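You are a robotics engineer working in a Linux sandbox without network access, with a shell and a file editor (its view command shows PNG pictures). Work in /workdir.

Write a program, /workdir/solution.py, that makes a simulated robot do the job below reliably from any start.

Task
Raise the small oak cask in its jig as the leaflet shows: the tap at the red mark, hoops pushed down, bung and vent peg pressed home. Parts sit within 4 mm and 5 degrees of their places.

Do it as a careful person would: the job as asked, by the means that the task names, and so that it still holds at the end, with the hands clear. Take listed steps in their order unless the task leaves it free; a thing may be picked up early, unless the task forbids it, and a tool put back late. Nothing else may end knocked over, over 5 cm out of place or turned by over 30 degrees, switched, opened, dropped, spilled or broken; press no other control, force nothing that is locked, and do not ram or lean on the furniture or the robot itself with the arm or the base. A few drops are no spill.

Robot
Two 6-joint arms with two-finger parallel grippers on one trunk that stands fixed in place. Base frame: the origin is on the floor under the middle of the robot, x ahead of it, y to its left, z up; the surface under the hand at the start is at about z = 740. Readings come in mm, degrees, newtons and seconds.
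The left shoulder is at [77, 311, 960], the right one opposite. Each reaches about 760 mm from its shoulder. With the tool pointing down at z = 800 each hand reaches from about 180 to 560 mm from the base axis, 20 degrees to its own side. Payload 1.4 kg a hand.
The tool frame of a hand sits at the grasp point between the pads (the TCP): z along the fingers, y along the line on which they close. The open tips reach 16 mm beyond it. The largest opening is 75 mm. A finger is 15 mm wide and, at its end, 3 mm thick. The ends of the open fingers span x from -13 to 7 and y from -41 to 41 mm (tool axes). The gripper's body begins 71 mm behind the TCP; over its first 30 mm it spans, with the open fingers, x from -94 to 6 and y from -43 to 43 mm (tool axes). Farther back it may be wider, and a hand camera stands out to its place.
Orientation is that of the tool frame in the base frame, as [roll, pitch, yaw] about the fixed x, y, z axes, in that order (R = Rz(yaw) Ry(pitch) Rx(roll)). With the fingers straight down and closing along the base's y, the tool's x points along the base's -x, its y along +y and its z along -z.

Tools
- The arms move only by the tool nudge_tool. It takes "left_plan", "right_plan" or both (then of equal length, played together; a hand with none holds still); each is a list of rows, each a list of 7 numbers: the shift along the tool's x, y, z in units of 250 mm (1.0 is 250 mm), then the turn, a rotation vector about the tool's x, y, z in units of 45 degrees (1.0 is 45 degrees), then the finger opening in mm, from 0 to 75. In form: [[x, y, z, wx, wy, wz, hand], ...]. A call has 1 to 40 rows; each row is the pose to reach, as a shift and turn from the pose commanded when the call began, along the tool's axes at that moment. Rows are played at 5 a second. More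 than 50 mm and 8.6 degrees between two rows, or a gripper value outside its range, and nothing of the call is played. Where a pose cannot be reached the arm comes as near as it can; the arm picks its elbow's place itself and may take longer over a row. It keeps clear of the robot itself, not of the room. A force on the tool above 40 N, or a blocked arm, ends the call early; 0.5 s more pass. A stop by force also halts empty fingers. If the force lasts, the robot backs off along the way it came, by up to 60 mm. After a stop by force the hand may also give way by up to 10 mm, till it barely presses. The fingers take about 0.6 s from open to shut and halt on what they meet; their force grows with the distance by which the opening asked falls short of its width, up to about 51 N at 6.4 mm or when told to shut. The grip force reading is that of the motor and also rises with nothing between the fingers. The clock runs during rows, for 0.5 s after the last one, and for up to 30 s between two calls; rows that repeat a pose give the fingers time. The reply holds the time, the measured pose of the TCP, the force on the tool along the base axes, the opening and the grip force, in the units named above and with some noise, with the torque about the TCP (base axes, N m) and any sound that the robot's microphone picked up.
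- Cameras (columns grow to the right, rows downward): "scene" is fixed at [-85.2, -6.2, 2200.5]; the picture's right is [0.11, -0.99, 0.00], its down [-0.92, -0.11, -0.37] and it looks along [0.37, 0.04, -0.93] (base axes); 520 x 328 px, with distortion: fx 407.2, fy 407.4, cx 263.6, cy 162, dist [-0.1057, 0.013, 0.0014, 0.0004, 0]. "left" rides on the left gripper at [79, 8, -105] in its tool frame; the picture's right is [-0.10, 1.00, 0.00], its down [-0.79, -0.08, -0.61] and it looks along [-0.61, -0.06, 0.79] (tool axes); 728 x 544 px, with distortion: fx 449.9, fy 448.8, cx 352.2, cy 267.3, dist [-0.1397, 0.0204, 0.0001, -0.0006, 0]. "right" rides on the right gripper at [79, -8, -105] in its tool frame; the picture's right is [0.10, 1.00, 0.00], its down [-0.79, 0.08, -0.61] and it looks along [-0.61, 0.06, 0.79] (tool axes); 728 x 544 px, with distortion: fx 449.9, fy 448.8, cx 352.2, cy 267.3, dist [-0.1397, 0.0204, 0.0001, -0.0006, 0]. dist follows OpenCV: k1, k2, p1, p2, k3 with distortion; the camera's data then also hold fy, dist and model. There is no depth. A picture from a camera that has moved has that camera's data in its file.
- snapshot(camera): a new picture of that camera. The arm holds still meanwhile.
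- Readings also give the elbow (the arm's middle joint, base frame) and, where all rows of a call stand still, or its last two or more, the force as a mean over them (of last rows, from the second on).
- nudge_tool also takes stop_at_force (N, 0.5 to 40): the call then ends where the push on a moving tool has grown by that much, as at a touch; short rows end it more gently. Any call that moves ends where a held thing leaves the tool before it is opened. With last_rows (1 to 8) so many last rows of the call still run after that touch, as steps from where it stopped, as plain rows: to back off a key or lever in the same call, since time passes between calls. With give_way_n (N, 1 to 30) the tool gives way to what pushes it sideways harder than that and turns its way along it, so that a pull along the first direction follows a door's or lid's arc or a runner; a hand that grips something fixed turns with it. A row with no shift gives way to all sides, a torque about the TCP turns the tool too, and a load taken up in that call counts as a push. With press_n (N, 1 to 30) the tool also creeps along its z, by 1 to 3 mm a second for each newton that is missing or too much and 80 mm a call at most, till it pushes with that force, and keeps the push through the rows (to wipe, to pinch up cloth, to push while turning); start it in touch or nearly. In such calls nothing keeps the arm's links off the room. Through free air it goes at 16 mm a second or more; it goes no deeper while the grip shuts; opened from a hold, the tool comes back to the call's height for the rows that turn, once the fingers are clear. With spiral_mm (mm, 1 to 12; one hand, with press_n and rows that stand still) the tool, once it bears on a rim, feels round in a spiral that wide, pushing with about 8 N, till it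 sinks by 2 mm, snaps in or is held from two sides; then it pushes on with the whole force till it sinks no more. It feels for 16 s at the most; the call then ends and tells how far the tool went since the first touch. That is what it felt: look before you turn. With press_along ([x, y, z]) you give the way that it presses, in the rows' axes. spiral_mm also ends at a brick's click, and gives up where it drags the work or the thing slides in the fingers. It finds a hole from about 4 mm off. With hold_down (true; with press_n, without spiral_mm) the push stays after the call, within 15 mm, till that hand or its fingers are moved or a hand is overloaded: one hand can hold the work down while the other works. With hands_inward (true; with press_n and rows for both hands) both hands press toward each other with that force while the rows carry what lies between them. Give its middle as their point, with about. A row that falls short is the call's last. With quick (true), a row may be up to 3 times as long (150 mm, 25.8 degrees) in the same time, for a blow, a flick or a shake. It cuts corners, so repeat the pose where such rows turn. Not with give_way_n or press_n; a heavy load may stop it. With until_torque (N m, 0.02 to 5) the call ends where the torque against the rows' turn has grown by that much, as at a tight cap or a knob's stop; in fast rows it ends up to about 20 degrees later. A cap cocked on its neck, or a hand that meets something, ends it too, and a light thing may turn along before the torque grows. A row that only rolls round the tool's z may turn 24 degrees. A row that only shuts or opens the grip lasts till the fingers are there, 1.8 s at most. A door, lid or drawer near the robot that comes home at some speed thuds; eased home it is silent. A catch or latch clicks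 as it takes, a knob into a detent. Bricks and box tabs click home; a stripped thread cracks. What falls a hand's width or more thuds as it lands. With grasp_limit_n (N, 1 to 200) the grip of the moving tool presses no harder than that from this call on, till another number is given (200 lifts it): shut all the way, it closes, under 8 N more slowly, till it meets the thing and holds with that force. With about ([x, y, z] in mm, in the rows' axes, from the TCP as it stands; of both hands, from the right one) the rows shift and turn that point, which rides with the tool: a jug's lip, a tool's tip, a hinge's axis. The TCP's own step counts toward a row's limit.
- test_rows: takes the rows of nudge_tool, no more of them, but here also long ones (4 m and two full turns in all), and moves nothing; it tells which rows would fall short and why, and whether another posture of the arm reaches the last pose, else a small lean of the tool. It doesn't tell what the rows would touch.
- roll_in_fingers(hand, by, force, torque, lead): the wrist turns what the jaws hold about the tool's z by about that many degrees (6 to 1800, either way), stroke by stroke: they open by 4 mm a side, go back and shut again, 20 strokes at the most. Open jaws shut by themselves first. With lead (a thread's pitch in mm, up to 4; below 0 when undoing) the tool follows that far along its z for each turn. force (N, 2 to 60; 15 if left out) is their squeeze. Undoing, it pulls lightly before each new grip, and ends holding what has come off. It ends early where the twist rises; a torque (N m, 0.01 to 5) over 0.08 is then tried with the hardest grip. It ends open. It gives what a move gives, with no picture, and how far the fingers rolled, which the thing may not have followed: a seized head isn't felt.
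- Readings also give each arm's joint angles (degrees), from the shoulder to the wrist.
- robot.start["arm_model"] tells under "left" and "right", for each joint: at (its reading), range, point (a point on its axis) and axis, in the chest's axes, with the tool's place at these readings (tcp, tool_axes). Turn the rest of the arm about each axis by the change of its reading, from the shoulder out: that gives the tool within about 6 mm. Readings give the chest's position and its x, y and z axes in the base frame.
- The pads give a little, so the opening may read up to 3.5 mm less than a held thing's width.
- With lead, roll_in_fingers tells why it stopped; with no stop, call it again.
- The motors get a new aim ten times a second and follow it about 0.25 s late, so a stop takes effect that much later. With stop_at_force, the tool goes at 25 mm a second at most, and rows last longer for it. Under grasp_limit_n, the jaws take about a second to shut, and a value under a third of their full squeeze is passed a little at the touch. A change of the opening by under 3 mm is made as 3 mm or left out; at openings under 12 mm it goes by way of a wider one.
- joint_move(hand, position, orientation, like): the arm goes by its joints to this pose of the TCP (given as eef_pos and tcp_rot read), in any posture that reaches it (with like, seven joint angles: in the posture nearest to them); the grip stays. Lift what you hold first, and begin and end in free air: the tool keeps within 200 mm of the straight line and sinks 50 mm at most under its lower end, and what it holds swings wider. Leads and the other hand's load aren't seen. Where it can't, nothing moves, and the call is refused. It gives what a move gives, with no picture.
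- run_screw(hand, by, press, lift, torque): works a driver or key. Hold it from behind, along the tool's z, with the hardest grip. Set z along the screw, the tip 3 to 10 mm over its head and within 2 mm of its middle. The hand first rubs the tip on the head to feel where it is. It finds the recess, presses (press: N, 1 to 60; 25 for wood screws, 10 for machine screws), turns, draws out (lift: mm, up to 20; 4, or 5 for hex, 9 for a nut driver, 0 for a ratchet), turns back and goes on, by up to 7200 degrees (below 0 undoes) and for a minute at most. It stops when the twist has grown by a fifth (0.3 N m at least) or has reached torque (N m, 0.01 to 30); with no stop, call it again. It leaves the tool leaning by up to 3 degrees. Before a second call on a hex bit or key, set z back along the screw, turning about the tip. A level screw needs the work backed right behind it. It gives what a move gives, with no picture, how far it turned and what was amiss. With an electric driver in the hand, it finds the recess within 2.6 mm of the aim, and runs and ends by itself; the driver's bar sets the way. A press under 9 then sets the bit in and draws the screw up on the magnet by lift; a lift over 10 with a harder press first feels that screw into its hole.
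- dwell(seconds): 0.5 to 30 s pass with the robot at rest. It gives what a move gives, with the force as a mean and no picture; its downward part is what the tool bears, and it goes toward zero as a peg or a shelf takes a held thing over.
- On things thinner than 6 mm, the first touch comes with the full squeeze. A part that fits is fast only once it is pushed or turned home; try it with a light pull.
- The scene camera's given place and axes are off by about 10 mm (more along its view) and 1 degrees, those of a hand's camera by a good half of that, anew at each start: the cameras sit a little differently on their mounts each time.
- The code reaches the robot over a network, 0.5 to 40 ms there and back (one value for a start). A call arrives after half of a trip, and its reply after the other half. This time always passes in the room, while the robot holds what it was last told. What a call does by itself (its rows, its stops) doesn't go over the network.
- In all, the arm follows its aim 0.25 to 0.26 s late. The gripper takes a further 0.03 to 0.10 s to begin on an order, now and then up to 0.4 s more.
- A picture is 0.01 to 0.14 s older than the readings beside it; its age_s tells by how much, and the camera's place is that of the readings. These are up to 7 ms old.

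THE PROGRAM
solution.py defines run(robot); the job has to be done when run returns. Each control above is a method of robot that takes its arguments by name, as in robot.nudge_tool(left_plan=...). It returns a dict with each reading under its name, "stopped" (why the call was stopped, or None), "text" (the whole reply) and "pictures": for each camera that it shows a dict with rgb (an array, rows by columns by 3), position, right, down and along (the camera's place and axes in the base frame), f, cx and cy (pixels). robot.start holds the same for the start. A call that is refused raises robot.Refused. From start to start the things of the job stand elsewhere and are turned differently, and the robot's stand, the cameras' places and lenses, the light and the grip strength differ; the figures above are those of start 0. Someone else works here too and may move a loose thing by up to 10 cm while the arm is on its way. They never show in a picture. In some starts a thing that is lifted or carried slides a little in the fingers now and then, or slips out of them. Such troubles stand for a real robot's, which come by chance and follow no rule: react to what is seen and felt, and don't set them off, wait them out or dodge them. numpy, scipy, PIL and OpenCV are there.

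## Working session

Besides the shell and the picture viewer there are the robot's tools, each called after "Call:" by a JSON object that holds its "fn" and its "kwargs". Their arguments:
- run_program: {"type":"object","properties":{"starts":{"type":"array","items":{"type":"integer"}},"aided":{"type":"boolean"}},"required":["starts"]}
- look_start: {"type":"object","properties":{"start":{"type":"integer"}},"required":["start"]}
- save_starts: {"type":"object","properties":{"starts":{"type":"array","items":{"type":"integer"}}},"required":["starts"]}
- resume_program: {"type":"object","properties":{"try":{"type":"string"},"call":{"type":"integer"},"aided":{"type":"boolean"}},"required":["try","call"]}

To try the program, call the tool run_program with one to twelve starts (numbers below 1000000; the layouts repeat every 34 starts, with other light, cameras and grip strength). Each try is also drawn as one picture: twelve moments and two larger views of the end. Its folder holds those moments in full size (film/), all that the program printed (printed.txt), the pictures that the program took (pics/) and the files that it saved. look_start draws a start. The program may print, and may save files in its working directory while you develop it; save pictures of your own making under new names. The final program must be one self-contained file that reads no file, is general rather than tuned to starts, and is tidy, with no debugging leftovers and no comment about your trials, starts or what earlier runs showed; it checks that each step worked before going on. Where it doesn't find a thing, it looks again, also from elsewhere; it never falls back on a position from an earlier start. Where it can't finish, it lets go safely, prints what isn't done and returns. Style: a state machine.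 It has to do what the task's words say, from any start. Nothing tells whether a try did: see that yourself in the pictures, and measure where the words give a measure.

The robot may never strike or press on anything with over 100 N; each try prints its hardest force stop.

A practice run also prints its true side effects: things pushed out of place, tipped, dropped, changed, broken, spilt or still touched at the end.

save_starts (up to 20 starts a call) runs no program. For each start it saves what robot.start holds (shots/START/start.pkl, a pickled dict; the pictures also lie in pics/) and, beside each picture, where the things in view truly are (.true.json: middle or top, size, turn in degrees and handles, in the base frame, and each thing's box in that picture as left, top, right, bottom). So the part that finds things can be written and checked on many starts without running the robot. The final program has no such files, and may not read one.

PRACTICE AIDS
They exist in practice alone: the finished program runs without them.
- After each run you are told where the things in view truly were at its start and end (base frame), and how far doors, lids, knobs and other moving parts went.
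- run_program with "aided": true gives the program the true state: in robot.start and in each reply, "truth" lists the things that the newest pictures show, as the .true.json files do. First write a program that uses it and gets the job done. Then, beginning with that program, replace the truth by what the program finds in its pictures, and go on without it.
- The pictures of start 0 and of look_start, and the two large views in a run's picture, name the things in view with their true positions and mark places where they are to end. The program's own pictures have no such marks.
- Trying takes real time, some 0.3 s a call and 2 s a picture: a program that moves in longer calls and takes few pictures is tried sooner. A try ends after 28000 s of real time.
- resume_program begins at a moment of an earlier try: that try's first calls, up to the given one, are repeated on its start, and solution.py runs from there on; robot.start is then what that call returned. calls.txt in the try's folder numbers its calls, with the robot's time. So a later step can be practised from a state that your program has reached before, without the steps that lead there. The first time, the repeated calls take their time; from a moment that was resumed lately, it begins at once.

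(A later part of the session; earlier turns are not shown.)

```bash
cd /workdir/dev; cat src/40_sight.py src/50_arm.py
```

```text
# ---------------------------------------------------------------- sight

class View:
    """One picture, and the pose of the camera that took it."""

    def __init__(self, picture, at, hand=None):
        self.rgb = picture["rgb"]
        self.pose, self.hand = at, hand
        self.focal = np.array([picture["f"], picture.get("fy", picture["f"])], np.float32)
        self.centre = np.array([picture["cx"], picture["cy"]], np.float32)
        self.lens = [float(k) for k in picture.get("dist", [0] * 5)]
        self.size = np.array([self.rgb.shape[1], self.rgb.shape[0] * (0.79 if hand else 1)])
        self.covered = np.zeros(self.rgb.shape[:2], np.uint8)

    @lru_cache(4)
    def light(self):
        """The picture in linear light, and its logarithm."""
        linear = cv2.GaussianBlur(cv2.LUT(self.rgb, np.float32(np.linspace(0, 1, 256) ** 2.2)), (0, 0), 0.7)
        return linear, cv2.log(255 * cv2.pow(linear, 1 / 2.2) + 8)

    def cover(self, hand):
        """Marks the pixels that the fingers hide."""
        for corners in hand.shape.corners[:64].reshape(8, 8, 3):
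            cv2.fillConvexPoly(self.covered, cv2.convexHull(self.project(apply(hand.pose, corners)).astype(np.int32)), 1)
        self.covered = cv2.dilate(self.covered, np.ones((9, 9), np.uint8))

    def pixels(self, points):
        """Where points given in the camera's frame appear."""
        depth = np.maximum(points[..., 2], 1.0)
        x, y = points[..., 0] / depth, points[..., 1] / depth
        r = np.minimum(x * x + y * y, 2.0)
        k1, k2, p1, p2, k3 = self.lens
        gain = 1 + r * (k1 + r * (k2 + r * k3))
        bent = [x * gain + 2 * p1 * x * y + p2 * (r + 2 * x * x), y * gain + p1 * (r + 2 * y * y) + 2 * p2 * x * y]
        return np.stack(bent, -1) * self.focal + self.centre

    def project(self, points):
        return self.pixels(apply(inv(self.pose), points))

    def inside(self, pixels, border=5):
        return ((pixels > border) & (pixels < self.size - border)).all(-1)

    @lru_cache(32)
    def materials(self):
        """How likely each material is at each pixel (0 to 255); a hand camera's picture is halved for this."""
        tones = self.light()[1] @ TO_TONES.astype(np.float32)
        pixels, shown = self.shows(np.stack(grid(np.arange(230, 740, 9), np.arange(-480, 560, 9), [TABLE]), -1))
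        bare = sample(tones, pixels[None, shown if shown.sum() > 50 else slice(None)])[0]
        common = np.median(bare, 0)
        for _ in range(3):
            common = np.median(bare[np.argsort(norm((bare - common) * [0.2, 1, 1]))[:len(bare) // 2]], 0)
        tones = (cv2.pyrDown(tones) if self.hand else tones) - common
        odds = []
        for kind, tone in enumerate(np.float32(TONES)):
            away = tones - tone
            away[..., 0] -= np.clip(away[..., 0], 0.2 * (kind == KIND["table"]), TOP_LIGHT)
            odds.append(cv2.pow(1 + (away * away) @ np.float32([0.2, 0.055, 0.07]) ** -2 / 6, -5))
        return np.uint8(255 * np.array(odds) / (sum(odds) + 0.003))

    def chance(self, kinds, pixels):
        """How likely it is that the pixels show one of some materials."""
        return sample(self.materials()[kinds].sum(0, np.float32), pixels / (2 if self.hand else 1)) / 255

    def shows(self, points):
        """Pixels of points, and which of them lie in the picture and clear of the fingers."""
        seen = apply(inv(self.pose), points)
        pixels = self.pixels(seen)
        shown = self.inside(pixels) & (norm(seen[..., :2]) < 1.3 * seen[..., 2])
        return pixels, shown & (sample(self.covered, pixels.reshape(-1, pixels.shape[-2], 2)).reshape(shown.shape) == 0)

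    @lru_cache(3)
    def slopes(self, blur):
        """Steps of log colour to the right and downward, at a scale of so many pixels."""
        soft = cv2.GaussianBlur(self.light()[1], (0, 0), blur)
        return [cv2.Sobel(soft, -1, dx, 1 - dx, ksize=1, scale=1.25 * np.hypot(blur, 1.5)) for dx in (1, 0)]


def sample(image, pixels):
    pixels = np.ascontiguousarray(pixels, np.float32)
    return cv2.remap(image, pixels, None, cv2.INTER_LINEAR, borderMode=cv2.BORDER_REPLICATE)


def cast(scene, eye, rays):
    """Depth, material and normal of what each ray meets first, the table included."""
    depth = np.where(rays[:, 2] < -1e-3, (TABLE - eye[2]) / np.minimum(rays[:, 2], -1e-3), 1e4)
    beyond = (np.abs(eye[:2] + rays[:, :2] * depth[:, None] - [510, 80]) > [370, 580]).any(1)
    kind, normal = np.where(beyond, KIND["unknown"], KIND["table"]), np.tile(UP, (len(rays), 1))
    for body in scene:
        R = body.pose[:3, :3]
        t, material, facing = body.shape.cast(apply(inv(body.pose), eye), rays @ R)
        closer = t < depth
        depth[closer], kind[closer], normal[closer] = t[closer], material[closer], facing[closer] @ R.T
    return depth, kind, normal


def expect(view, body, scene, most=420):
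    """The edges of a body that should show in a view, each with the colour step to look for."""
    to_camera = inv(view.pose) @ body.pose
    points, along = body.shape.outline(inv(to_camera)[:3, 3])
    seen, along = apply(to_camera, points), along @ to_camera[:3, :3].T
    across = np.cross(unit(seen), along)
    keep = np.flatnonzero((seen[:, 2] > 40) & view.inside(view.pixels(seen)) & (norm(across) > 0.25))
    keep = keep[np.linspace(0, len(keep) - 1, min(len(keep), 2 * most)).astype(int)]
    points, seen, along, across = points[keep], seen[keep], along[keep], unit(across[keep])
    reach = norm(seen)
    probes = unit(seen) + np.multiply.outer(np.array([0.4, -0.4, 2.2, -2.2]) / view.focal[0], across)
    depth, kind, normal = cast(scene, view.pose[:3, 3], unit(probes).reshape(-1, 3) @ view.pose[:3, :3].T)
    depth, kind, normal = depth.reshape(4, -1), kind.reshape(4, -1), normal.reshape(4, -1, 3)
    shown = np.abs(np.minimum(depth[0], depth[1]) - reach) < 2.5
    differs = (kind[0] != kind[1]) | (np.abs(depth[0] - depth[1]) > 4) | ((normal[0] * normal[1]).sum(1) < 0.8)
    vague = kind == KIND["unknown"]
    clean = (kind[:2] == kind[2:]).all(0) & (depth > reach + np.where(vague, 25, -12)).all(0)
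    colour = COLOURS[kind] + TOP_LIGHT * normal[..., 2:]
    step = (colour[0] + colour[2] - colour[1] - colour[3]) / 2
    light = step.mean(1, keepdims=True)
    probe = unit((step - light) / 0.08 ** 2 + light / 0.33 ** 2)
    signed = ((kind[0] != kind[1]) | (np.abs(light[:, 0]) > 0.17)) & ~vague.any(0)
    probe[~signed] = unit([1, 1, 1])
    pixels = view.pixels(seen)
    tangent = unit(view.pixels(seen + along) - pixels)
    normal = np.c_[-tangent[:, 1], tangent[:, 0]]
    normal *= np.sign(((view.pixels(seen + across) - pixels) * normal).sum(1))[:, None]
    keep = np.flatnonzero(shown & differs & clean)
    keep = keep[np.linspace(0, len(keep) - 1, min(len(keep), most)).astype(int)]
    return SimpleNamespace(
        view=view, body=body, points=points[keep], pixels=pixels[keep], normal=normal[keep], probe=probe[keep],
        size=np.clip((step * probe).sum(1) * signed, 0.25, 0.6)[keep], signed=signed[keep], firm=(kind[0] != kind[1])[keep])


def measure(edges, reach):
    """Adds to expected edges the four likeliest offsets (pixels along their normals) and their strengths."""
    count = len(edges.points)
    steps = np.arange(-reach - 1, reach + 2)
    tangent = edges.normal[:, ::-1] * [-1, 1]
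    at = (edges.pixels[:, None, None] + edges.normal[:, None, None] * steps[:, None, None]
          + tangent[:, None, None] * np.linspace(-2.4, 2.4, 5)[:, None]).reshape(count, -1, 2)
    linear, log = [sample(image, at).reshape(count, -1, 5, 3).mean(2) for image in edges.view.light()]
    response = ((log[:, 2:] - log[:, :-2]) * edges.probe[:, None]).sum(2) / (0.3 * edges.size[:, None])
    response = np.where(edges.signed[:, None], response, np.abs(response))
    peak = np.where((response == ndimage.maximum_filter1d(response, 3, axis=1)) & (response > 0.3), response, 0)
    peak[:, [0, -1]] = 0
    rows, best = np.arange(count)[:, None], np.argsort(-peak, axis=1)[:, :4]
    edges.strength = np.minimum(peak[rows, best], 1) ** 1.5 * np.where(edges.firm, 1, 0.6)[:, None]
    best = np.clip(best, 2, 2 * reach - 2)
    change = (linear[:, 2:] - linear[:, :-2]) / (linear.mean(1, keepdims=True) + 1e-3)
    curve = np.stack([(change[rows, best + k] * change[rows, best]).sum(2) for k in range(-2, 3)], -1)
    top = curve[..., 1:4].argmax(-1) + 1
    a, b, c = [np.take_along_axis(curve, (top + k)[..., None], -1)[..., 0] for k in (-1, 0, 1)]
    edges.offset = best + top - 2 - reach + np.clip(0.5 * (c - a) / np.maximum(2 * b - a - c, 1e-9), -0.7, 0.7)
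    return edges


class Loose:
    """Lets the pose of a body or a view vary: by so many mm and degrees (one sigma) in a pivot frame."""

    def __init__(self, thing, sigma, pivot=np.eye(4), riders=()):
        self.thing, self.sigma = thing, np.asarray(sigma, float)
        self.frame = thing.pose @ pivot
        self.seats = {item: inv(self.frame) @ item.pose for item in (thing, *riders)}
        self.state, self.covariance = np.zeros(6), np.eye(6)

    def poses(self, item, states):
        return self.frame @ twist(states * self.sigma) @ self.seats[item]

    def set(self, state):
        self.state = state
        for item in self.seats:
            item.pose = self.poses(item, state)

    def moves(self, edges):
        return edges.view in self.seats or edges.body in self.seats

    def pixels(self, edges, states):
        camera, body = [self.poses(item, states) if item in self.seats else item.pose for item in (edges.view, edges.body)]
        return edges.view.pixels(apply(inv(camera) @ body, edges.points))


def thin(edges, count):
    """The firmest edges, at most so many."""
    order = np.flatnonzero(edges.firm if edges.firm.sum() > 25 else np.ones_like(edges.firm))
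    order = order[np.linspace(0, len(order) - 1, min(len(order), count)).astype(int)]
    return SimpleNamespace(**{k: v[order] if isinstance(v, np.ndarray) else v for k, v in vars(edges).items()})


def agreement(edges, pixels, blur):
    """How well the picture shows the expected steps at each set of pixels, summed over the edges."""
    right, down = [sample(slope, pixels) for slope in edges.view.slopes(blur)]
    response = ((right * edges.normal[:, :1] + down * edges.normal[:, 1:]) * edges.probe).sum(-1) / edges.size
    response = np.where(edges.signed, response, 0.5 * np.abs(response))
    return (np.clip(response, -0.2, 0.8) * edges.view.inside(pixels, 2)).sum(-1)


def search(loose, expected):
    """Coarse step: draws poses from the prior and closes in on those that suit the pictures best."""
    expected = [thin(e, max(30, 130 // len(expected))) for e in expected]
    rng = np.random.default_rng(0)
    states = np.r_[[loose.state], rng.normal(size=(2500, 6)) * 1.2]
    for blur, spread in ((5.0, 0.3), (3.0, 0.15), (2.0, 0.07), (1.5, 0.0)):
        score = sum(agreement(e, loose.pixels(e, states), blur) for e in expected) - 0.25 * (states ** 2).sum(1)
        best = states[np.argsort(-score)[:30]]
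        states = np.r_[best, best[(rng.random(1200) ** 2 * 30).astype(int)] + spread * rng.normal(size=(1200, 6))]
    loose.set(best[0])


def shares(residual, strength, scale):
    weight = strength * np.exp(-0.5 * (residual / scale) ** 2)
    return weight / (weight.sum(1, keepdims=True) + 0.12)


def fit(views, bodies, scene, loose, coarse=()):
    """Moves the loose things until the edges of the bodies lie on the edges in the pictures.

    scene(view) lists all that the view may show. Returns for each body the share of its edges against other
    materials that were found, their number, and the share found of the fainter edges within it.
    """
    def expected(wanted=lambda view, body: True):
        pairs = [(view, body) for view in views for body in bodies if wanted(view, body)]
        return [e for e in (expect(view, body, scene(view)) for view, body in pairs) if len(e.points) > 3]

    for k, item in enumerate(coarse):
        unsure = [thing for later in coarse[k + 1:] for thing in later.seats]
        edges = expected(lambda view, body: (body in item.seats) != (view in item.seats) and body not in unsure)
        if edges:
            search(item, edges)
    nudges = np.r_[np.zeros((1, 6)), 1e-3 * np.eye(6)]
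    size = 6 * len(loose)
    for reach, scales in ((11, (5, 4, 3, 2.5)), (6, (2, 1.5, 1.2, 1.2, 1.2))):
        marks = [measure(e, reach) for e in expected()]
        for scale in scales:
            A, b = np.eye(size), -np.concatenate([np.zeros(0)] + [item.state for item in loose])
            for e in marks:
                J = np.zeros((len(e.points), size))
                for k, item in enumerate(loose):
                    if item.moves(e):
                        moved = item.pixels(e, item.state + nudges)
                        J[:, 6 * k:6 * k + 6] = 1e3 * ((moved[1:] - moved[0]) * e.normal).sum(-1).T
                now = ((e.view.project(apply(e.body.pose, e.points)) - e.pixels) * e.normal).sum(1)
                residual = e.offset - now[:, None]
                e.found = shares(residual, e.strength, scale)
                weight = e.found / (0.8 * scale ** 2)
                A += (J.T * weight.sum(1)) @ J
                b += J.T @ (weight * residual).sum(1)
            covariance = np.linalg.inv(A)
            for k, item in enumerate(loose):
                part = slice(6 * k, 6 * k + 6)
                item.set(item.state + (1.3 if scale > 1.2 else 1) * covariance[part] @ b)
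                item.covariance = covariance[part, part] * np.outer(item.sigma, item.sigma)
    result = {}
    for body in bodies:
        found, firm = np.hstack([np.zeros((2, 0))] + [[e.found.sum(1), e.firm] for e in marks if e.body is body])
        share, faint, overall = [(found * part).sum() / (0.88 * part.sum() + 2) for part in (firm, 1 - firm, 1 + 0 * firm)]
        result[body] = SimpleNamespace(share=share, faint=faint, overall=overall, count=int(firm.sum()))
    return result


def mosaic(views, x, y, z, kinds):
    """Maps at height z of how likely some materials are, and of how well each place was seen."""
    points = np.stack(grid(x, y, [TABLE + z]), -1).reshape(len(x), len(y), 3)
    likely, weight = np.zeros((len(kinds), len(x), len(y))), np.full((len(x), len(y)), 1e-3)
    for view in views:
        pixels, shown = view.shows(points)
        steep = shown * unit(view.pose[:3, 3] - points)[..., 2] ** 3
        likely += [steep * view.chance(WOODS if kind in WOODS else [kind], pixels) for kind in kinds]
        weight += steep
    return np.float32(likely / weight), weight


def candidates(views, shape, yaws, middle, reach, count, z=0.0, step=2.5):
    """The likeliest poses of a shape that stands upright at height z, from the colours in the views."""
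    x, y = [np.arange(c - r, c + r, step) for c, r in zip(middle, reach)]
    height = 2 * shape.half[2]
    kinds = sorted({*shape.kinds, *(tube[4] for tube in shape.tubes)} - {KIND["unknown"]})
    likely, weight = mosaic(views, x, y, z + shape.middle[2] + 0.1 * height, kinds + [KIND["oak"]])
< truncated lines 276-290 >
...de - outside) * (1 if on.sum() > 0.1 * solid.sum() else 0.3)
        scores.append(score)
    scores, found = np.array(scores), []
    while len(found) < count and scores.max() > 0.12:
        k, i, j = np.unravel_index(scores.argmax(), scores.shape)
        found.append((on_table(x[i], y[j], yaws[k], z), scores[k, i, j]))
        scores[:, np.hypot(x[:, None] - x[i], y - y[j]) < max(12, 0.6 * shape.half[:2].min())] = 0
    return found


# ---------------------------------------------------------------- motion

class NoWay(Trouble):
    """No free path was found."""


class Lost(Trouble):
    """A thing is not where it was thought to be: it has been moved, or it has left the fingers."""

    def __init__(self, body, message):
        super().__init__(message)
        self.body = body


@lru_cache(60)
def hand_spheres(width):
    """Rows of x, y, z and radius that cover the gripper and its camera in the tool frame."""
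    rows = []
    for z, count in ((15, 3), (10, 4), (4, 5), (-3, 5), (-10, 6), (-19, 6), (-31, 5), (-45, 5), (-58, 6)):
        thick, back = [np.interp(-z, -line[:, 2], line[:, k]) for line, k in ((FINGER_FRONT, 1), (FINGER_BACK, 0))]
        radius = max(thick, 2.6) / 2
        rows += [(x, side * (width / 2 + radius), z, radius)
                 for x in np.linspace(7 - radius, back + radius, count) for side in (1, -1)]
    rows += [(x, y, -75, 16) for x in np.linspace(-83, -5, 5) for y in (-32, -11, 11, 32)]
    rows += [(-76, 0, -95, 26), (-44, 0, -108, 38), (-44, 0, -140, 38), (-85, 0, -166, 42), (82, 0, -109, 27)]
    return np.array(rows + [(x, 0, -113, 15) for x in (0, 18, 36, 54)], float)


def fence(x0, x1, y0, y1, z0, z1):
    return Body("fence", Shape().box(x0, x1, y0, y1, z0, z1, "unknown", False), np.eye(4))


class Arm:
    """One arm: its state, its paths through the room, and their execution against the joints' friction."""

    LEVER = np.array([8.0, 8.0, 6.0, 4.5, 3.5, 2.0])
    STIFFNESS = np.array([80.0, 80.0, 80.0, 10.0, 10.0, 10.0])
    FOLDED = np.array([-25.0, 112.0, 55.0, 0.0, 0.0])
    FRICTION = np.array([0.27, 1.1, 0.62, 0.45, 0.47, 0.35])

    def __init__(self, cell, hand):
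        self.cell, self.hand = cell, hand
        self.kinematics = Kinematics(cell.robot.start, hand)
        self.calibration = Calibration(self.kinematics, hand)
        self.local = np.eye(4)
        self.held, self.grip = None, None
        self.read(cell.robot.start)
        self.command, self.opening = self.q.copy(), 75.0
        self.sag = np.array([0.0, -0.15, -0.15, 0.0, 0.0, 0.0])
        self.in_step, self.free, self.settled = True, True, 0

    # state

    def read(self, reply):
        R = Rotation.from_euler("xyz", reply[self.hand + "_tcp_rot"], degrees=True).as_matrix()
        self.q = self.kinematics.solve(pose(R, reply[self.hand + "_eef_pos"]))[0]
        self.width = reply[self.hand + "_width"]
        self.force = np.array(reply[self.hand + "_wrist_force"], float)
        self.carry()

    def carry(self):
        if self.held:
            self.held.pose = self.tool() @ self.grip

    def tool(self, q=None):
        return self.local @ self.calibration.tool(self.q if q is None else q)

    def solve(self, T):
        return self.calibration.solve(inv(self.local) @ T)

    @contextmanager
    def unbiased(self):
        """Sets aside the correction that holds only near the present posture."""
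        kept, self.local = self.local, np.eye(4)
        try:
            yield
        finally:
            self.local = kept

    def take(self, body):
        self.held, self.grip = body, None if body is None else inv(self.tool()) @ body.pose

    def bodies(self):
        """The hand and the limbs as things that can hide others from a camera."""
        joints = self.kinematics.forward(self.q)[1]
        limbs, corners = Shape(), 38 * np.array([(1, 1, 0), (1, -1, 0), (-1, 0, 1), (-1, 0, -1)])
        for a, b in zip(joints[1:4], joints[2:5]):
            limbs.block(np.r_[a + corners, b + corners], "unknown", False)
        return [Body("hand", hand_shape(round(self.width, 1)), self.tool()), Body("arm", limbs, np.eye(4))]

    # clearance

    def spheres(self, q, width=None):
        """Centres and radii of spheres that cover the hand and the arm from the elbow on."""
        rows = hand_spheres(round(max(self.width, self.opening) if width is None else width, 1))
        joints = self.kinematics.forward(q)[1]
        share = np.linspace(0, 1, 7)[:, None]
        fore = joints[..., 2:3, :] + share * (joints[..., 3:4, :] - joints[..., 2:3, :])
        upper = joints[..., 1:2, :] + share[4:6] * (joints[..., 2:3, :] - joints[..., 1:2, :])
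        points = np.concatenate([apply(self.tool(q), rows[:, :3]), joints[..., 4:5, :], fore, upper], -2)
        return points, np.r_[rows[:, 3], 42, np.full(9, 46.0)]

    def laden(self, q, width=None):
        """The same spheres, and more for the held thing."""
        points, radii = self.spheres(q, width)
        if not self.held:
            return points, radii
        skin = self.held.shape.skin()
        return np.concatenate([points, apply(self.tool(q) @ self.grip, skin)], -2), np.r_[radii, np.ones(len(skin))]

    def gaps(self, q, width=None, skip=(), loaded=True):
        """Least distance of the arm and its load from everything else, for each posture."""
        spheres, other = (self.laden if loaded else self.spheres)(q, width), self.cell.other(self)
        gap = self.cell.gaps(*spheres, (self.held, *skip))
        return gap if other in skip else np.minimum(gap, apart(spheres, other.spheres(other.q)) - 25)

    # paths

    def steps(self, a, b, size=12.0):
        count = int((np.abs(b - a) * self.LEVER).sum() / 1.5 / size) + 1
        return a + (b - a) * np.arange(1, count + 1)[:, None] / count

    def climb(self, q, spare, rng):
        """Postures that lead step by step from q up into open space and back toward the shoulder."""
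        home, chain, gap = np.r_[q[0], self.FOLDED], [], self.gaps(q[None])[0]
        for _ in range(24):
            trials = q + unit(rng.normal(size=(48, 6)) * [1, 1, 1, 1, 0.6, 0.4]) * np.clip(1.5 * gap, 10, 45) / self.LEVER
            gaps, (points, radii) = self.gaps(trials), self.laden(trials)
            low = (points[..., 2] - radii).min(-1)
            merit = np.minimum(gaps, 30) + 0.6 * np.minimum(low, 950) - 0.3 * norm((trials - home) * self.LEVER)
            best = np.argmax(merit + 10 * np.minimum(spare(trials, gaps), 1))
            q, gap = trials[best], gaps[best]
            chain.append(q)
            if low[best] > 950 and gap > 30:
                break
        return chain + [home]

    def route(self, goal, margin=18.0):
        """Corner postures of a free way to the goal, from a lazily checked road map."""
        ends = np.array([self.q, goal])
        end_gaps, end_points = self.gaps(ends), self.tool(ends)[:, :3, 3]
        least_room = min(3, self.kinematics.room(ends).min() - 0.1)

        def spare(q, gaps):
            away = norm(self.tool(q)[:, None, :3, 3] - end_points)
            need = np.minimum(margin, (end_gaps + 0.12 * away - 2).min(1))
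            return np.minimum(gaps - need, 5 * (self.kinematics.room(q) - least_room))

        def free(a, b):
            q = self.steps(a, b)
            return all((spare(part, self.gaps(part)) >= 0).all() for part in (q[::5], q))

        if free(*ends):
            return [goal]
        rng, nodes, checked = np.random.default_rng(0), ends, {}
        for _ in range(3):
            nodes = np.concatenate([nodes, *(self.climb(end, spare, rng) for end in ends)])
            cost = norm((nodes[:, None] - nodes) * self.LEVER) ** 1.1 + 25
            for (i, j), good in checked.items():
                cost[i, j] = cost[j, i] = cost[i, j] * good
            for _ in range(120):
                before, chain = dijkstra(cost, indices=1, return_predecessors=True)[1], [0]
                while chain[-1] != 1 and before[0] >= 0:
                    chain.append(before[chain[-1]])
                for i, j in zip(chain, chain[1:]):
                    if (i, j) not in checked:
                        checked[i, j] = free(nodes[i], nodes[j])
                    if not checked[i, j]:
                        cost[i, j] = cost[j, i] = 0
                        break
                else:
                    if before[0] < 0:
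                        break
                    return list(nodes[chain[1:]])
        raise NoWay(f"no free way for the {self.hand} arm")

    def travel(self, goal, margin=18.0, opening=None):
        """Goes to a posture round all that is known, slower where it passes close."""
        fine, last = [], self.q
        if opening is not None:
            self.opening = opening
        try:
            corners = self.route(goal, margin)
        except NoWay:
            corners = self.route(goal, margin / 2.5)
        for corner in corners:
            part = self.steps(last, corner, 4.0)
            stride = np.clip(ndimage.minimum_filter1d(self.gaps(part), 9) / 4.5, 2, 9)
            mark = np.floor(np.cumsum(1 / stride))
            fine += list(part[:-1][np.diff(mark) > 0]) + [corner]
            last = corner
        self.play(np.array(fine))

    def straight(self, stations, step=8.0):
        """Postures along the straight ways of the tool through one pose or several."""
        poses = [self.tool()]
        for T in np.reshape(stations, (-1, 4, 4)):
            way = untwist(inv(poses[-1]) @ T)
            poses += list(between(poses[-1], T, int(max(norm(way[:3]), 3 * norm(way[3:])) / step) + 1))
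        q, room = self.solve(np.array(poses[1:]))
        if room.min() < min(1.5, self.kinematics.room(self.q) - 0.5):
            raise Trouble(f"the {self.hand} arm cannot follow a straight way")
        return q

    def slide(self, T, step=8.0):
        self.play(self.straight(T, step))

    # execution

    def send(self, commands, opening=None, **options):
        """Plays commanded postures as rows."""
        if opening is not None:
            self.opening = float(np.clip(opening, 0, 75))
        limits = self.kinematics.limits + [0.3, -0.3]
        queue, last = [], self.command
        for q in np.clip(commands, limits[:, 0], limits[:, 1]):
            way = untwist(inv(self.kinematics.tool(last)) @ self.kinematics.tool(q))
            count = int(max(norm(way[:3]) / 44, norm(way[3:]) / 7.5)) + 1
            queue += list(last + (q - last) * np.arange(1, count + 1)[:, None] / count)
            last = q
        for first in range(0, len(queue), 40):
            part = np.array(queue[first:first + 40])
            ways = untwist(inv(self.kinematics.tool(self.command)) @ self.kinematics.tool(part)) / np.repeat([250, 45], 3)
            self.command = part[-1]
            self.nudge(np.c_[ways, np.full(len(part), self.opening)].tolist(), **options)

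    def nudge(self, rows, **options):
        stopped = self.cell.note(self.cell.robot.nudge_tool(**{self.hand + "_plan": rows}, **options))["stopped"]
        if stopped:
            self.command, self.in_step = self.q.copy(), False
        if self.held and (self.width < 1.0 or "left the tool" in (stopped or "")):
            body, self.held = self.held, None
            raise Lost(body, f"the {body.name} has slipped out of the fingers")
        if stopped:
            raise Trouble(f"the {self.hand} arm was stopped: {stopped}")

    def deflection(self, force, point, q):
        """How far the joints' commands must lead for a point (tool frame) to push with a force (N)."""
        tool, joints, axes = self.kinematics.forward(q)
        return np.degrees(np.cross(axes, apply(tool, [point]) - joints) @ force / 1000 / self.STIFFNESS)

    def lead(self, q):
        """How far the commands must lie beyond postures for the arm to rest there with its load."""
        if not self.held:
            return self.sag
        return self.sag + self.deflection(WEIGHTS[self.held.shape] * UP, apply(self.grip, self.held.shape.middle), q)

    def play(self, postures):
        """Moves through postures, leading each joint by as much as its friction holds it back."""
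        change = np.diff(np.r_[[self.q], postures], axis=0)
        aims = postures + self.lead(postures)
        commands = aims + 0.85 * self.FRICTION * np.clip(change / 0.1, -1, 1)
        self.free, self.settled = True, 0
        self.send([*commands, commands[-1], aims[-1]])

    def ease(self, stations, step=4.0, force=None, point=(0, 0, 0), fade=8, tremor=1.8):
        """Goes straight through poses with a tremor that frees the joints of their friction and then dies away.

        With a force (N), a point given in the tool frame then comes to push on what it has met.
        """
        postures = self.straight(stations, step)
        aims = postures + self.lead(postures)
        if not self.free:
            aims += np.linspace(1, 0, len(aims) + 1)[1:, None] * (self.command - self.lead(self.q) - self.q)
        if force is not None:
            ramp = np.linspace(0, 1, 3 + int(norm(force) / 2))[1:, None]
            aims = np.r_[aims, aims[-1] + ramp * self.deflection(force, point, postures[-1])]
        aims = np.r_[aims, np.tile(aims[-1], (fade + 1, 1))]
        sizes = np.r_[np.full(len(aims) - fade - 1, tremor), np.linspace(tremor, 0.6, fade), 0]
        self.free = force is None
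        self.send(aims + (sizes * (-1) ** np.arange(len(sizes)))[:, None] * self.FRICTION * [1, 1, -1, 1, 1, 1])

    def settle(self, T, within=1.0, point=(0, 0, 0), tries=3):
        """Eases to T through free air until a point given in the tool frame is where T has it."""
        for _ in range(tries):
            self.ease(T)
            if self.in_step:
                self.sag = self.sag + np.clip(self.command - self.q - self.lead(self.q), -0.8, 0.8) / min(self.settled + 2, 3)
                self.settled += 1
            else:
                self.command, self.in_step = self.q + self.lead(self.q), True
            error = apply(self.tool(), point) - apply(T, point)
            if norm(error * [1, 1, 0.7]) < within:
                break
        return error

    def set_opening(self, opening):
        self.send([self.command] * 2, opening)

    def shut(self, width, opening=0.0):
        """Closes the fingers in small steps on a thing of about that width."""
        steps = np.arange(max(width - 3, 12.2, opening + 3), self.opening - 3, 4.5)[::-1]
        self.opening = opening
        self.nudge([[0.0] * 6 + [float(each)] for each in (*steps, opening, opening)])


def apart(first, second):
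    """Least distance between sets of spheres (many postures of the first) and one other set."""
    (a, ra), (b, rb) = first, second
    keep_a, keep_b = [(r > 12.5) | (np.arange(len(r)) % 6 == 0) for r in (ra, rb)]
    d = cdist(a[..., keep_a, :].reshape(-1, 3), b[keep_b]) - rb[keep_b]
    return (d.min(1).reshape(a.shape[:-2] + (-1,)) - ra[keep_a]).min(-1)
```

```bash
cd /workdir/dev; tail -n 32 src/40_sight.py; cat src/60_cell.py src/65_find.py src/67_survey.py
```

```text
        weight += steep
    return np.float32(likely / weight), weight


def candidates(views, shape, yaws, middle, reach, count, z=0.0, step=2.5):
    """The likeliest poses of a shape that stands upright at height z, from the colours in the views."""
    x, y = [np.arange(c - r, c + r, step) for c, r in zip(middle, reach)]
    height = 2 * shape.half[2]
    kinds = sorted({*shape.kinds, *(tube[4] for tube in shape.tubes)} - {KIND["unknown"]})
    likely, weight = mosaic(views, x, y, z + shape.middle[2] + 0.1 * height, kinds + [KIND["oak"]])
    hidden = np.float32(np.where(weight < 0.01, 0.35, 0.5 * likely[-1]))
    size = int((norm(shape.half[:2]) + 0.5 * height + 14) / step)
    down = np.stack(grid(*[np.arange(-size, size + 1) * step] * 2, [-1e4]), -1)
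    scores = []
    for yaw in yaws:
        depth, kind, _ = [a.reshape(2 * size + 1, -1) for a in shape.cast(UP * 1e4, unit(apply(turn(2, -yaw), down)))]
        solid = np.isfinite(depth)
        gap = ndimage.distance_transform_edt(~solid) * step
        around = np.minimum(gap / (0.5 * height), 1) * (gap < 0.5 * height + 12)
        score = 0
        for material, alike in zip(kinds, likely):
            on = solid & (kind == material)
            inside, outside = [cv2.filter2D(image, -1, np.float32(part / max(part.sum(), 1)), borderType=cv2.BORDER_CONSTANT)
                               for image, part in ((alike + hidden, on), (alike, around))]
            score = score + (inside - outside) * (1 if on.sum() > 0.1 * solid.sum() else 0.3)
        scores.append(score)
    scores, found = np.array(scores), []
    while len(found) < count and scores.max() > 0.12:
        k, i, j = np.unravel_index(scores.argmax(), scores.shape)
        found.append((on_table(x[i], y[j], yaws[k], z), scores[k, i, j]))
        scores[:, np.hypot(x[:, None] - x[i], y - y[j]) < max(12, 0.6 * shape.half[:2].min())] = 0
    return found


class Cell:
    """The two arms, their cameras, and what is known of the things on the table."""

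    def __init__(self, robot):
        self.robot = robot
        self.bodies = {}
        self.jig_free = True
        self.unseen = fence(150, 900, -700, 800, 700, 912)
        self.leaflet = Body("leaflet", Shape().box(0, 200, -170, 430, -20, 330, "unknown", False), on_table(738, 0) @ turn(1, 14))
        self.fences = [self.unseen, self.leaflet, fence(-300, 135, -600, 600, 0, 905), fence(-300, 70, -135, 135, 0, 1700),
                       fence(0, 1200, -1200, -575, 0, 930)]
        self.arms = {hand: Arm(self, hand) for hand in HANDS}

    def other(self, arm):
        return self.arms[HANDS[arm.hand == "left"]]

    def add(self, name, shape, at):
        self.bodies[name] = Body(name, shape, at)
        return self.bodies[name]

    def staves(self):
        return [body for body in self.bodies.values() if body.shape in (STAVE, TAP_STAVE)]

    def group(self, stand):
        """A stand and all that sits in it."""
        return [body for body in self.bodies.values() if stand is not None and stand in (body, body.stand)]

    @contextmanager
    def without(self, *bodies):
        """Leaves bodies out of the known things for a while."""
        kept = self.bodies
        self.bodies = {name: body for name, body in kept.items() if body not in bodies}
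        try:
            yield
        finally:
            self.bodies = kept

    def note(self, reply):
        for arm in self.arms.values():
            arm.read(reply)
        return reply

    def gaps(self, points, radii, skip=()):
        """Least distance of each set of spheres from the table and the things on it."""
        flat, sizes = points.reshape(-1, 3), np.broadcast_to(radii, points.shape[:-1]).ravel()
        gap = np.minimum(flat[:, 2] - sizes - TABLE, 80)
        for body in [*self.bodies.values(), *self.fences]:
            if body not in skip:
                box = apply(body.pose, body.shape.corners)
                near = np.flatnonzero(((flat > box.min(0) - 90) & (flat < box.max(0) + 90)).all(1))
                if len(near):
                    gap[near] = np.minimum(gap[near], body.shape.distance(apply(inv(body.pose), flat[near]), sizes[near]))
        return gap.reshape(points.shape[:-1]).min(-1)

    # looking

    def view_of(self, arm, picture):
        view = View(picture, arm.tool() @ arm.calibration.mount(), arm.hand)
        view.q, view.fingers = arm.q.copy(), hand_shape(round(arm.width, 1))
        view.blockers = self.other(arm).bodies()
        view.cover(self.own_hand(view))
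        return view

    def look(self, arm):
        self.note(self.robot.dwell(seconds=0.5))
        return self.view_of(arm, self.robot.snapshot(camera=arm.hand)["pictures"][arm.hand])

    def own_hand(self, view):
        return Body("hand", view.fingers, view.pose @ inv(self.arms[view.hand].calibration.mount()))

    def scene(self, view):
        return [*self.bodies.values(), *view.blockers, self.own_hand(view), self.leaflet]

    def renew(self, views):
        """Gives earlier views the camera poses of the present calibration."""
        for view in views:
            calibration = self.arms[view.hand].calibration
            view.pose = calibration.tool(view.q) @ calibration.mount()

    def viewpoints(self, arm, target, distance, elevation, count=6000, row=140):
        """Free postures from which the arm's camera has the target near the given row of its picture."""
        rng = np.random.default_rng(len(self.bodies))
        azimuth = heading(target - arm.kinematics.base) + rng.uniform(-110, 110, count)
        cameras = (shift(*target) @ turn(2, azimuth) @ turn(1, 90 + rng.uniform(*elevation, count))
                   @ shift(0, 0, -rng.uniform(*distance, count)) @ turn(2, rng.uniform(-180, 180, count))
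                   @ turn(0, -np.degrees(np.arctan((267 - row) / 450))))
        q, room = arm.solve(cameras @ inv(arm.calibration.mount()))
        q = q[room > 7][:300]
        return q[arm.gaps(q, skip=[self.other(arm)]) > 22] if len(q) else q

    def visible(self, arm, q, points, skip):
        """For each posture and point, whether the arm's camera would see the point."""
        mount = arm.calibration.mount()
        cameras = arm.tool(q) @ mount
        seen = apply(inv(cameras), points)
        x, y = seen[..., 0] / seen[..., 2], seen[..., 1] / seen[..., 2]
        shown = (seen[..., 2] > 60) & (np.abs(x) < 0.78) & (y > -0.58) & (y < 0.33)
        shown &= np.isinf(hand_shape(round(arm.opening)).cast(mount[:3, 3], unit(seen).reshape(-1, 3) @ mount[:3, :3].T)[0]).reshape(x.shape)
        tall = [body for body in self.bodies.values() if body not in skip and body.shape.half[2] > 20] + self.other(arm).bodies()
        for k, point in enumerate(points):
            shown[:, k] &= cast(tall, point, unit(cameras[:, :3, 3] - point))[0] > norm(seen[:, k])
        return shown

    def park(self, arm):
        """Takes the arm out of the other's way, to its own side."""
        side = 1 if arm.hand == "left" else -1
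        arm.local = np.eye(4)
        arm.travel(np.r_[18.0 * side, arm.FOLDED], opening=None if arm.held else 75)

    # calibration

    def sight_fingers(self, view):
        calibration = self.arms[view.hand].calibration
        hand, kept = self.own_hand(view), view.pose
        view.pose = hand.pose @ calibration.nominal
        loose = Loose(view, 1.3 * calibration.SIGMA[6:12])
        result = fit([view], [hand], lambda view: [hand, *self.bodies.values()], [loose], [loose])[hand]
        if result.share > 0.6:
            calibration.mounts.append((inv(hand.pose) @ view.pose, weight_of(loose.covariance, [0.2] * 3 + [0.1] * 3)))
        view.pose = kept

    def sight_jig(self, view):
        """Finds the jig in a view without trusting the camera's pose; returns where it appears to stand."""
        calibration = self.arms[view.hand].calibration
        known = self.bodies.get("jig")
        middle, reach = (known.pose[:2, 3], (70, 70)) if known else ((560, 50), (330, 420))
        yaws = heading(known.pose[:, 0]) + np.arange(-9, 10, 3) if known else np.arange(-180, 180, 6)
        for at, _ in candidates([view], JIG, yaws, middle, reach, 1, step=2.5 if known else 4.0):
            jig = Body("jig", JIG, at)
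            sight = apply(inv(at), view.pose[:3, 3])
            line = turn(2, heading(sight)) @ turn(1, np.degrees(np.arccos(unit(sight)[2])))
            loose = Loose(jig, [5, 5, 18, 3, 3, 3], shift(0, 0, 14) @ line)
            others = [body for body in self.bodies.values() if body is not known]
            fit([view], [jig], lambda view: [jig, self.own_hand(view), *view.blockers, *others], [loose], [loose])
            kept, loose = view.pose, Loose(view, [12, 12, 12, 3, 3, 3])
            result = fit([view], [jig], lambda view: [jig, self.own_hand(view), *view.blockers, *others], [loose])[jig]
            seen, view.pose = inv(jig.pose) @ view.pose, kept
            if result.share > 0.7 and result.faint > 0.45 and result.count > 40:
                calibration.sightings.append((view.q, seen, weight_of(loose.covariance, [0.5] * 3 + [0.08] * 3)))
                return at
        return None

    def calibrate(self, arm, distance, count):
        """Looks at the jig from postures that differ as much as they can from those used so far."""
        jig, views = self.bodies["jig"], []
        options = self.viewpoints(arm, jig.pose[:3, 3] + 20 * UP, distance, (40, 88))
        options = options[arm.gaps(options) > 22]
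        options = options[self.visible(arm, options, apply(jig.pose, JIG.skin()[:24]), [jig]).mean(1) > 0.75]
        chosen, spread = [], np.array([0.5, 1, 1, 1.3, 1.3, 0.6])
        used = [q for q, _, _ in arm.calibration.sightings] or [arm.q]
        while len(chosen) < min(count, len(options)):
            chosen.append(options[cdist(options * spread, np.array(used + chosen) * spread).min(1).argmax()])
        while chosen:
            try:
                arm.travel(chosen.pop(int(np.argmin(norm((chosen - arm.q) * arm.LEVER)))), 25)
            except NoWay:
                continue
            views.append(self.look(arm))
            if len(arm.calibration.mounts) < 5:
                self.sight_fingers(views[-1])
            self.sight_jig(views[-1])
            jig.pose = arm.calibration.update(jig.pose, np.array([30, 30, 5]) * self.jig_free)
        return views


# ---------------------------------------------------------------- finding things

WHOLE_TABLE = (540.0, 40.0), (330.0, 600.0)


def refine(cell, views, body, sigma, riders=(), pivot=np.eye(4)):
    """Fits a body, with all that rides on it, to the three views that show it best. Returns how well it fits."""
    group = [body, *riders]
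    points = apply(body.pose, body.shape.skin())

    def scene(view):
        return [other for other in cell.scene(view) if other not in group] + group

    def merit(view, shown):
        return -shown / norm(view.pose[:3, 3] - body.pose[:3, 3])

    views = sorted(views, key=lambda view: merit(view, view.shows(points)[1].mean()))[:6]
    if len(views) > 3:
        views = sorted(views, key=lambda view: merit(view, expect(view, body, scene(view)).firm.sum()))[:3]
    loose = Loose(body, sigma, pivot, riders)
    cameras = [Loose(view, [1.5, 1.5, 1.5, 0.3, 0.3, 0.3]) for view in views] if len(views) > 1 else []
    results = fit(views, group, scene, [loose, *cameras], [loose])
    for camera in cameras:
        camera.set(np.zeros(6))
    result = results[body]
    result.riders = [results[rider].share for rider in riders]
    return result


def seen(result, least=0.62):
    return result.share > least and result.count > 10


def vacant(cell, body, skip=()):
    """Whether a body is clear of all that is known."""
    points = apply(body.pose, 0.8 * body.shape.skin() * [1, 1, 0.5] + body.shape.middle * [0.2, 0.2, 0.5])
    return all(other.shape.distance(apply(inv(other.pose), points), np.zeros(len(points))).min() > -4
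               and norm(other.pose[:3, 3] - body.pose[:3, 3]) > 15
               for other in cell.bodies.values() if other is not body and other not in skip)


def find_rack(cell, views, name, region=WHOLE_TABLE):
    """Adds a rack that is not known yet, and the staves that stand in it."""
    for at, _ in candidates(views, RACK, np.arange(-180, 0, 4), *region, 12, step=4.0):
        if not vacant(cell, Body(name, RACK, at)):
            continue
        trials = []
        for flip in (0, 180):
            rack = Body(name, RACK, at @ shift(*RACK.middle[:2], 0) @ turn(2, flip) @ shift(*-RACK.middle[:2], 0))
            staves = [Body(f"{name} stave {k}", STAVE, rack.pose @ socket, rack) for k, socket in enumerate(SOCKETS)]
            result = refine(cell, views, rack, [6, 6, 0.3, 0.08, 0.08, 2.5], staves)
            trials.append((result.share + np.mean(result.riders), result, rack, staves))
        _, result, rack, staves = max(trials, key=lambda trial: trial[0])
        if seen(result) and np.median(result.riders) > 0.4 and vacant(cell, rack):
            cell.bodies.update({body.name: body for body in (rack, *staves)})
            return True
    return False


def find_tap(cell, views):
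    """Marks the stave that shows brass on its round face."""
    def brass(stave):
        spots = apply(stave.pose, np.stack(grid([74, 82], [-3, 3], [40, 46]), -1))
        facing = [view for view in views if apply(inv(stave.pose), view.pose[:3, 3])[0] > 90]
        shown = [(view, *view.shows(spots)) for view in facing]
        return np.mean([view.chance([KIND["brass"]], pixels[None]).mean() for view, pixels, ok in shown if ok.all()] or [0])

    stave = max(cell.staves(), key=brass, default=None)
    if stave is None or brass(stave) < 0.25:
        return False
    stave.shape = TAP_STAVE
    return True


def find_flat(cell, views, name, shape, region=WHOLE_TABLE):
    """Adds a hoop or a lid that lies on the table, or moves it to where it lies now."""
    with cell.without(cell.bodies.get(name)):
        for at, _ in candidates(views, shape, [0], *region, 6):
            trial = Body(name, shape, at)
            if vacant(cell, trial) and identify(cell, views, trial):
                break
        else:
            return False
    cell.bodies.setdefault(name, trial).pose = trial.pose
    return True


def identify(cell, views, body):
    """Fits a flat part near its supposed pose. The two lids differ only in their inner edges."""
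    result = refine(cell, views, body, [6, 6, 0.5, 0.3, 0.3, 12 * (body.shape is BOTTOM)])
    if body.shape is BOTTOM and seen(result):
        turned = [Body(body.name, BOTTOM, body.pose @ turn(2, 36 * k)) for k in range(5)]
        fits = [(refine(cell, views, each, [0.7, 0.7, 0.3, 0.2, 0.2, 1]), each.pose) for each in turned]
        result, body.pose = max(fits, key=lambda pair: pair[0].faint)
    return seen(result) and (result.faint > 0.62 or body.shape not in (BOTTOM, HEAD))


def find_tray(cell, views, region=WHOLE_TABLE):
    """Adds the tray with the bung and the vent peg in it."""
    for spot, _ in candidates(views, BUNG, [0], *region, 3, z=TRAY_SEATS["bung"][2, 3]):
        for at, _ in candidates(views, TRAY, np.arange(-180, 0, 10), spot[:2, 3], (45, 45), 2):
            yaw = heading(at[:, 0]) + 180 * (apply(inv(at), spot[:3, 3])[0] > 0)
            tray = Body("tray", TRAY, spot @ turn(2, yaw) @ inv(TRAY_SEATS["bung"]))
            riders = [Body(name, shape, tray.pose @ TRAY_SEATS[name], tray) for name, shape in (("bung", BUNG), ("peg", PEG))]
            result = refine(cell, views, tray, [4, 4, 0.5, 0.3, 0.3, 10], riders)
            if seen(result) and result.riders[0] > 0.5:
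                cell.bodies.update({body.name: body for body in (tray, *riders)})
                return True
    return False


def find_leaflet(cell, views):
    """Puts the leaflet's fence at the near edge of the wide white patch beyond the jig."""
    x, y = np.arange(cell.bodies["jig"].pose[0, 3] + 110, 1000, 4), np.arange(-450, 650, 10)
    white = ndimage.binary_opening(mosaic(views, x, y, 0, [KIND["unknown"]])[0][0] > 0.4, np.ones((3, 8)))
    wide = np.flatnonzero(white.sum(1) > 18)
    if len(wide):
        span = y[white[wide[0]:wide[0] + 5].any(0)]
        cell.leaflet.shape = Shape().box(0, 200, span[0] - 15, span[-1] + 15, -20, 330, "unknown", False)
        cell.leaflet.pose = on_table(x[wide[0]] - 6, 0) @ turn(1, 12)


FLAT_PARTS = {"first iron hoop": IRON, "second iron hoop": IRON, "copper hoop": COPPER, "bottom": BOTTOM, "head": HEAD}
SWEEPS = [{"left": [(430, 400), (660, 420), (660, 120), (500, 90)], "right": [(440, -380), (660, -250), (400, -130), (600, -30)]},
          {"left": [(350, 250), (550, 520), (750, 450), (700, 250), (720, 30)],
           "right": [(330, 0), (350, -300), (520, -470), (720, -330), (700, -100)]}]


def look_down(cell, arm, spot, distance=(300, 420)):
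    """A picture of a spot on the table from as steeply above as the arm can get; None if it cannot."""
    target = np.r_[spot[:2], TABLE + 10]
    arm.local = np.eye(4)
    options = cell.viewpoints(arm, target, distance, (35, 88))
    options = options[arm.gaps(options) > 20] if len(options) else options
    if not len(options):
        return None
    steep = unit((arm.tool(options) @ arm.calibration.mount())[:, :3, 3] - target)[:, 2]
    clear = cell.visible(arm, options, target + ring(35, 0, 6), []).mean(1)
    try:
        arm.travel(options[np.argmax(steep + clear - np.abs(options[:, 4:]).sum(1) / 300)], 25, 75)
    except NoWay:
        return None
    return cell.look(arm)


def find_all(cell, views):
    """Adds what is not known yet, and returns the names of what is still missing."""
    cell.renew(views)
    missing = [name for name in ("first rack", "second rack") if name not in cell.bodies and not find_rack(cell, views, name)]
    if not any(stave.shape is TAP_STAVE for stave in cell.staves()) and not find_tap(cell, views):
        missing.append("tap stave")
    missing += [name for name, shape in FLAT_PARTS.items() if name not in cell.bodies and not find_flat(cell, views, name, shape)]
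    if "tray" not in cell.bodies and not find_tray(cell, views):
        missing.append("tray")
    return missing


def survey(cell):
    """Sweeps the table with both hand cameras, calibrates the arms on the jig and finds all parts."""
    views = [cell.view_of(arm, cell.robot.start["pictures"][arm.hand]) for arm in cell.arms.values()]
    for view in views:
        cell.sight_fingers(view)
        cell.arms[view.hand].calibration.update(np.eye(4), np.zeros(3))
    for arm in sorted(cell.arms.values(), key=lambda arm: -arm.tool()[2, 3]):
        cell.park(arm)
    missing = ["jig"]
    for sweep in SWEEPS:
        for arm in cell.arms.values():
            views += filter(None, (look_down(cell, arm, spot) for spot in sweep[arm.hand]))
            if "jig" not in cell.bodies:
                at = next((at for at in map(cell.sight_jig, views[:-5:-1]) if at is not None), None)
                if at is not None:
                    cell.add("jig", JIG, at)
            if "jig" in cell.bodies and len(arm.calibration.sightings) < 4:
                views += cell.calibrate(arm, (280, 380), 6 if cell.jig_free else 4)
                cell.jig_free = False
            cell.park(arm)
        missing = find_all(cell, views) if "jig" in cell.bodies else missing
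        if not missing:
            find_leaflet(cell, views)
            cell.fences.remove(cell.unseen)
            return
    raise Trouble("not found: " + ", ".join(missing))
```

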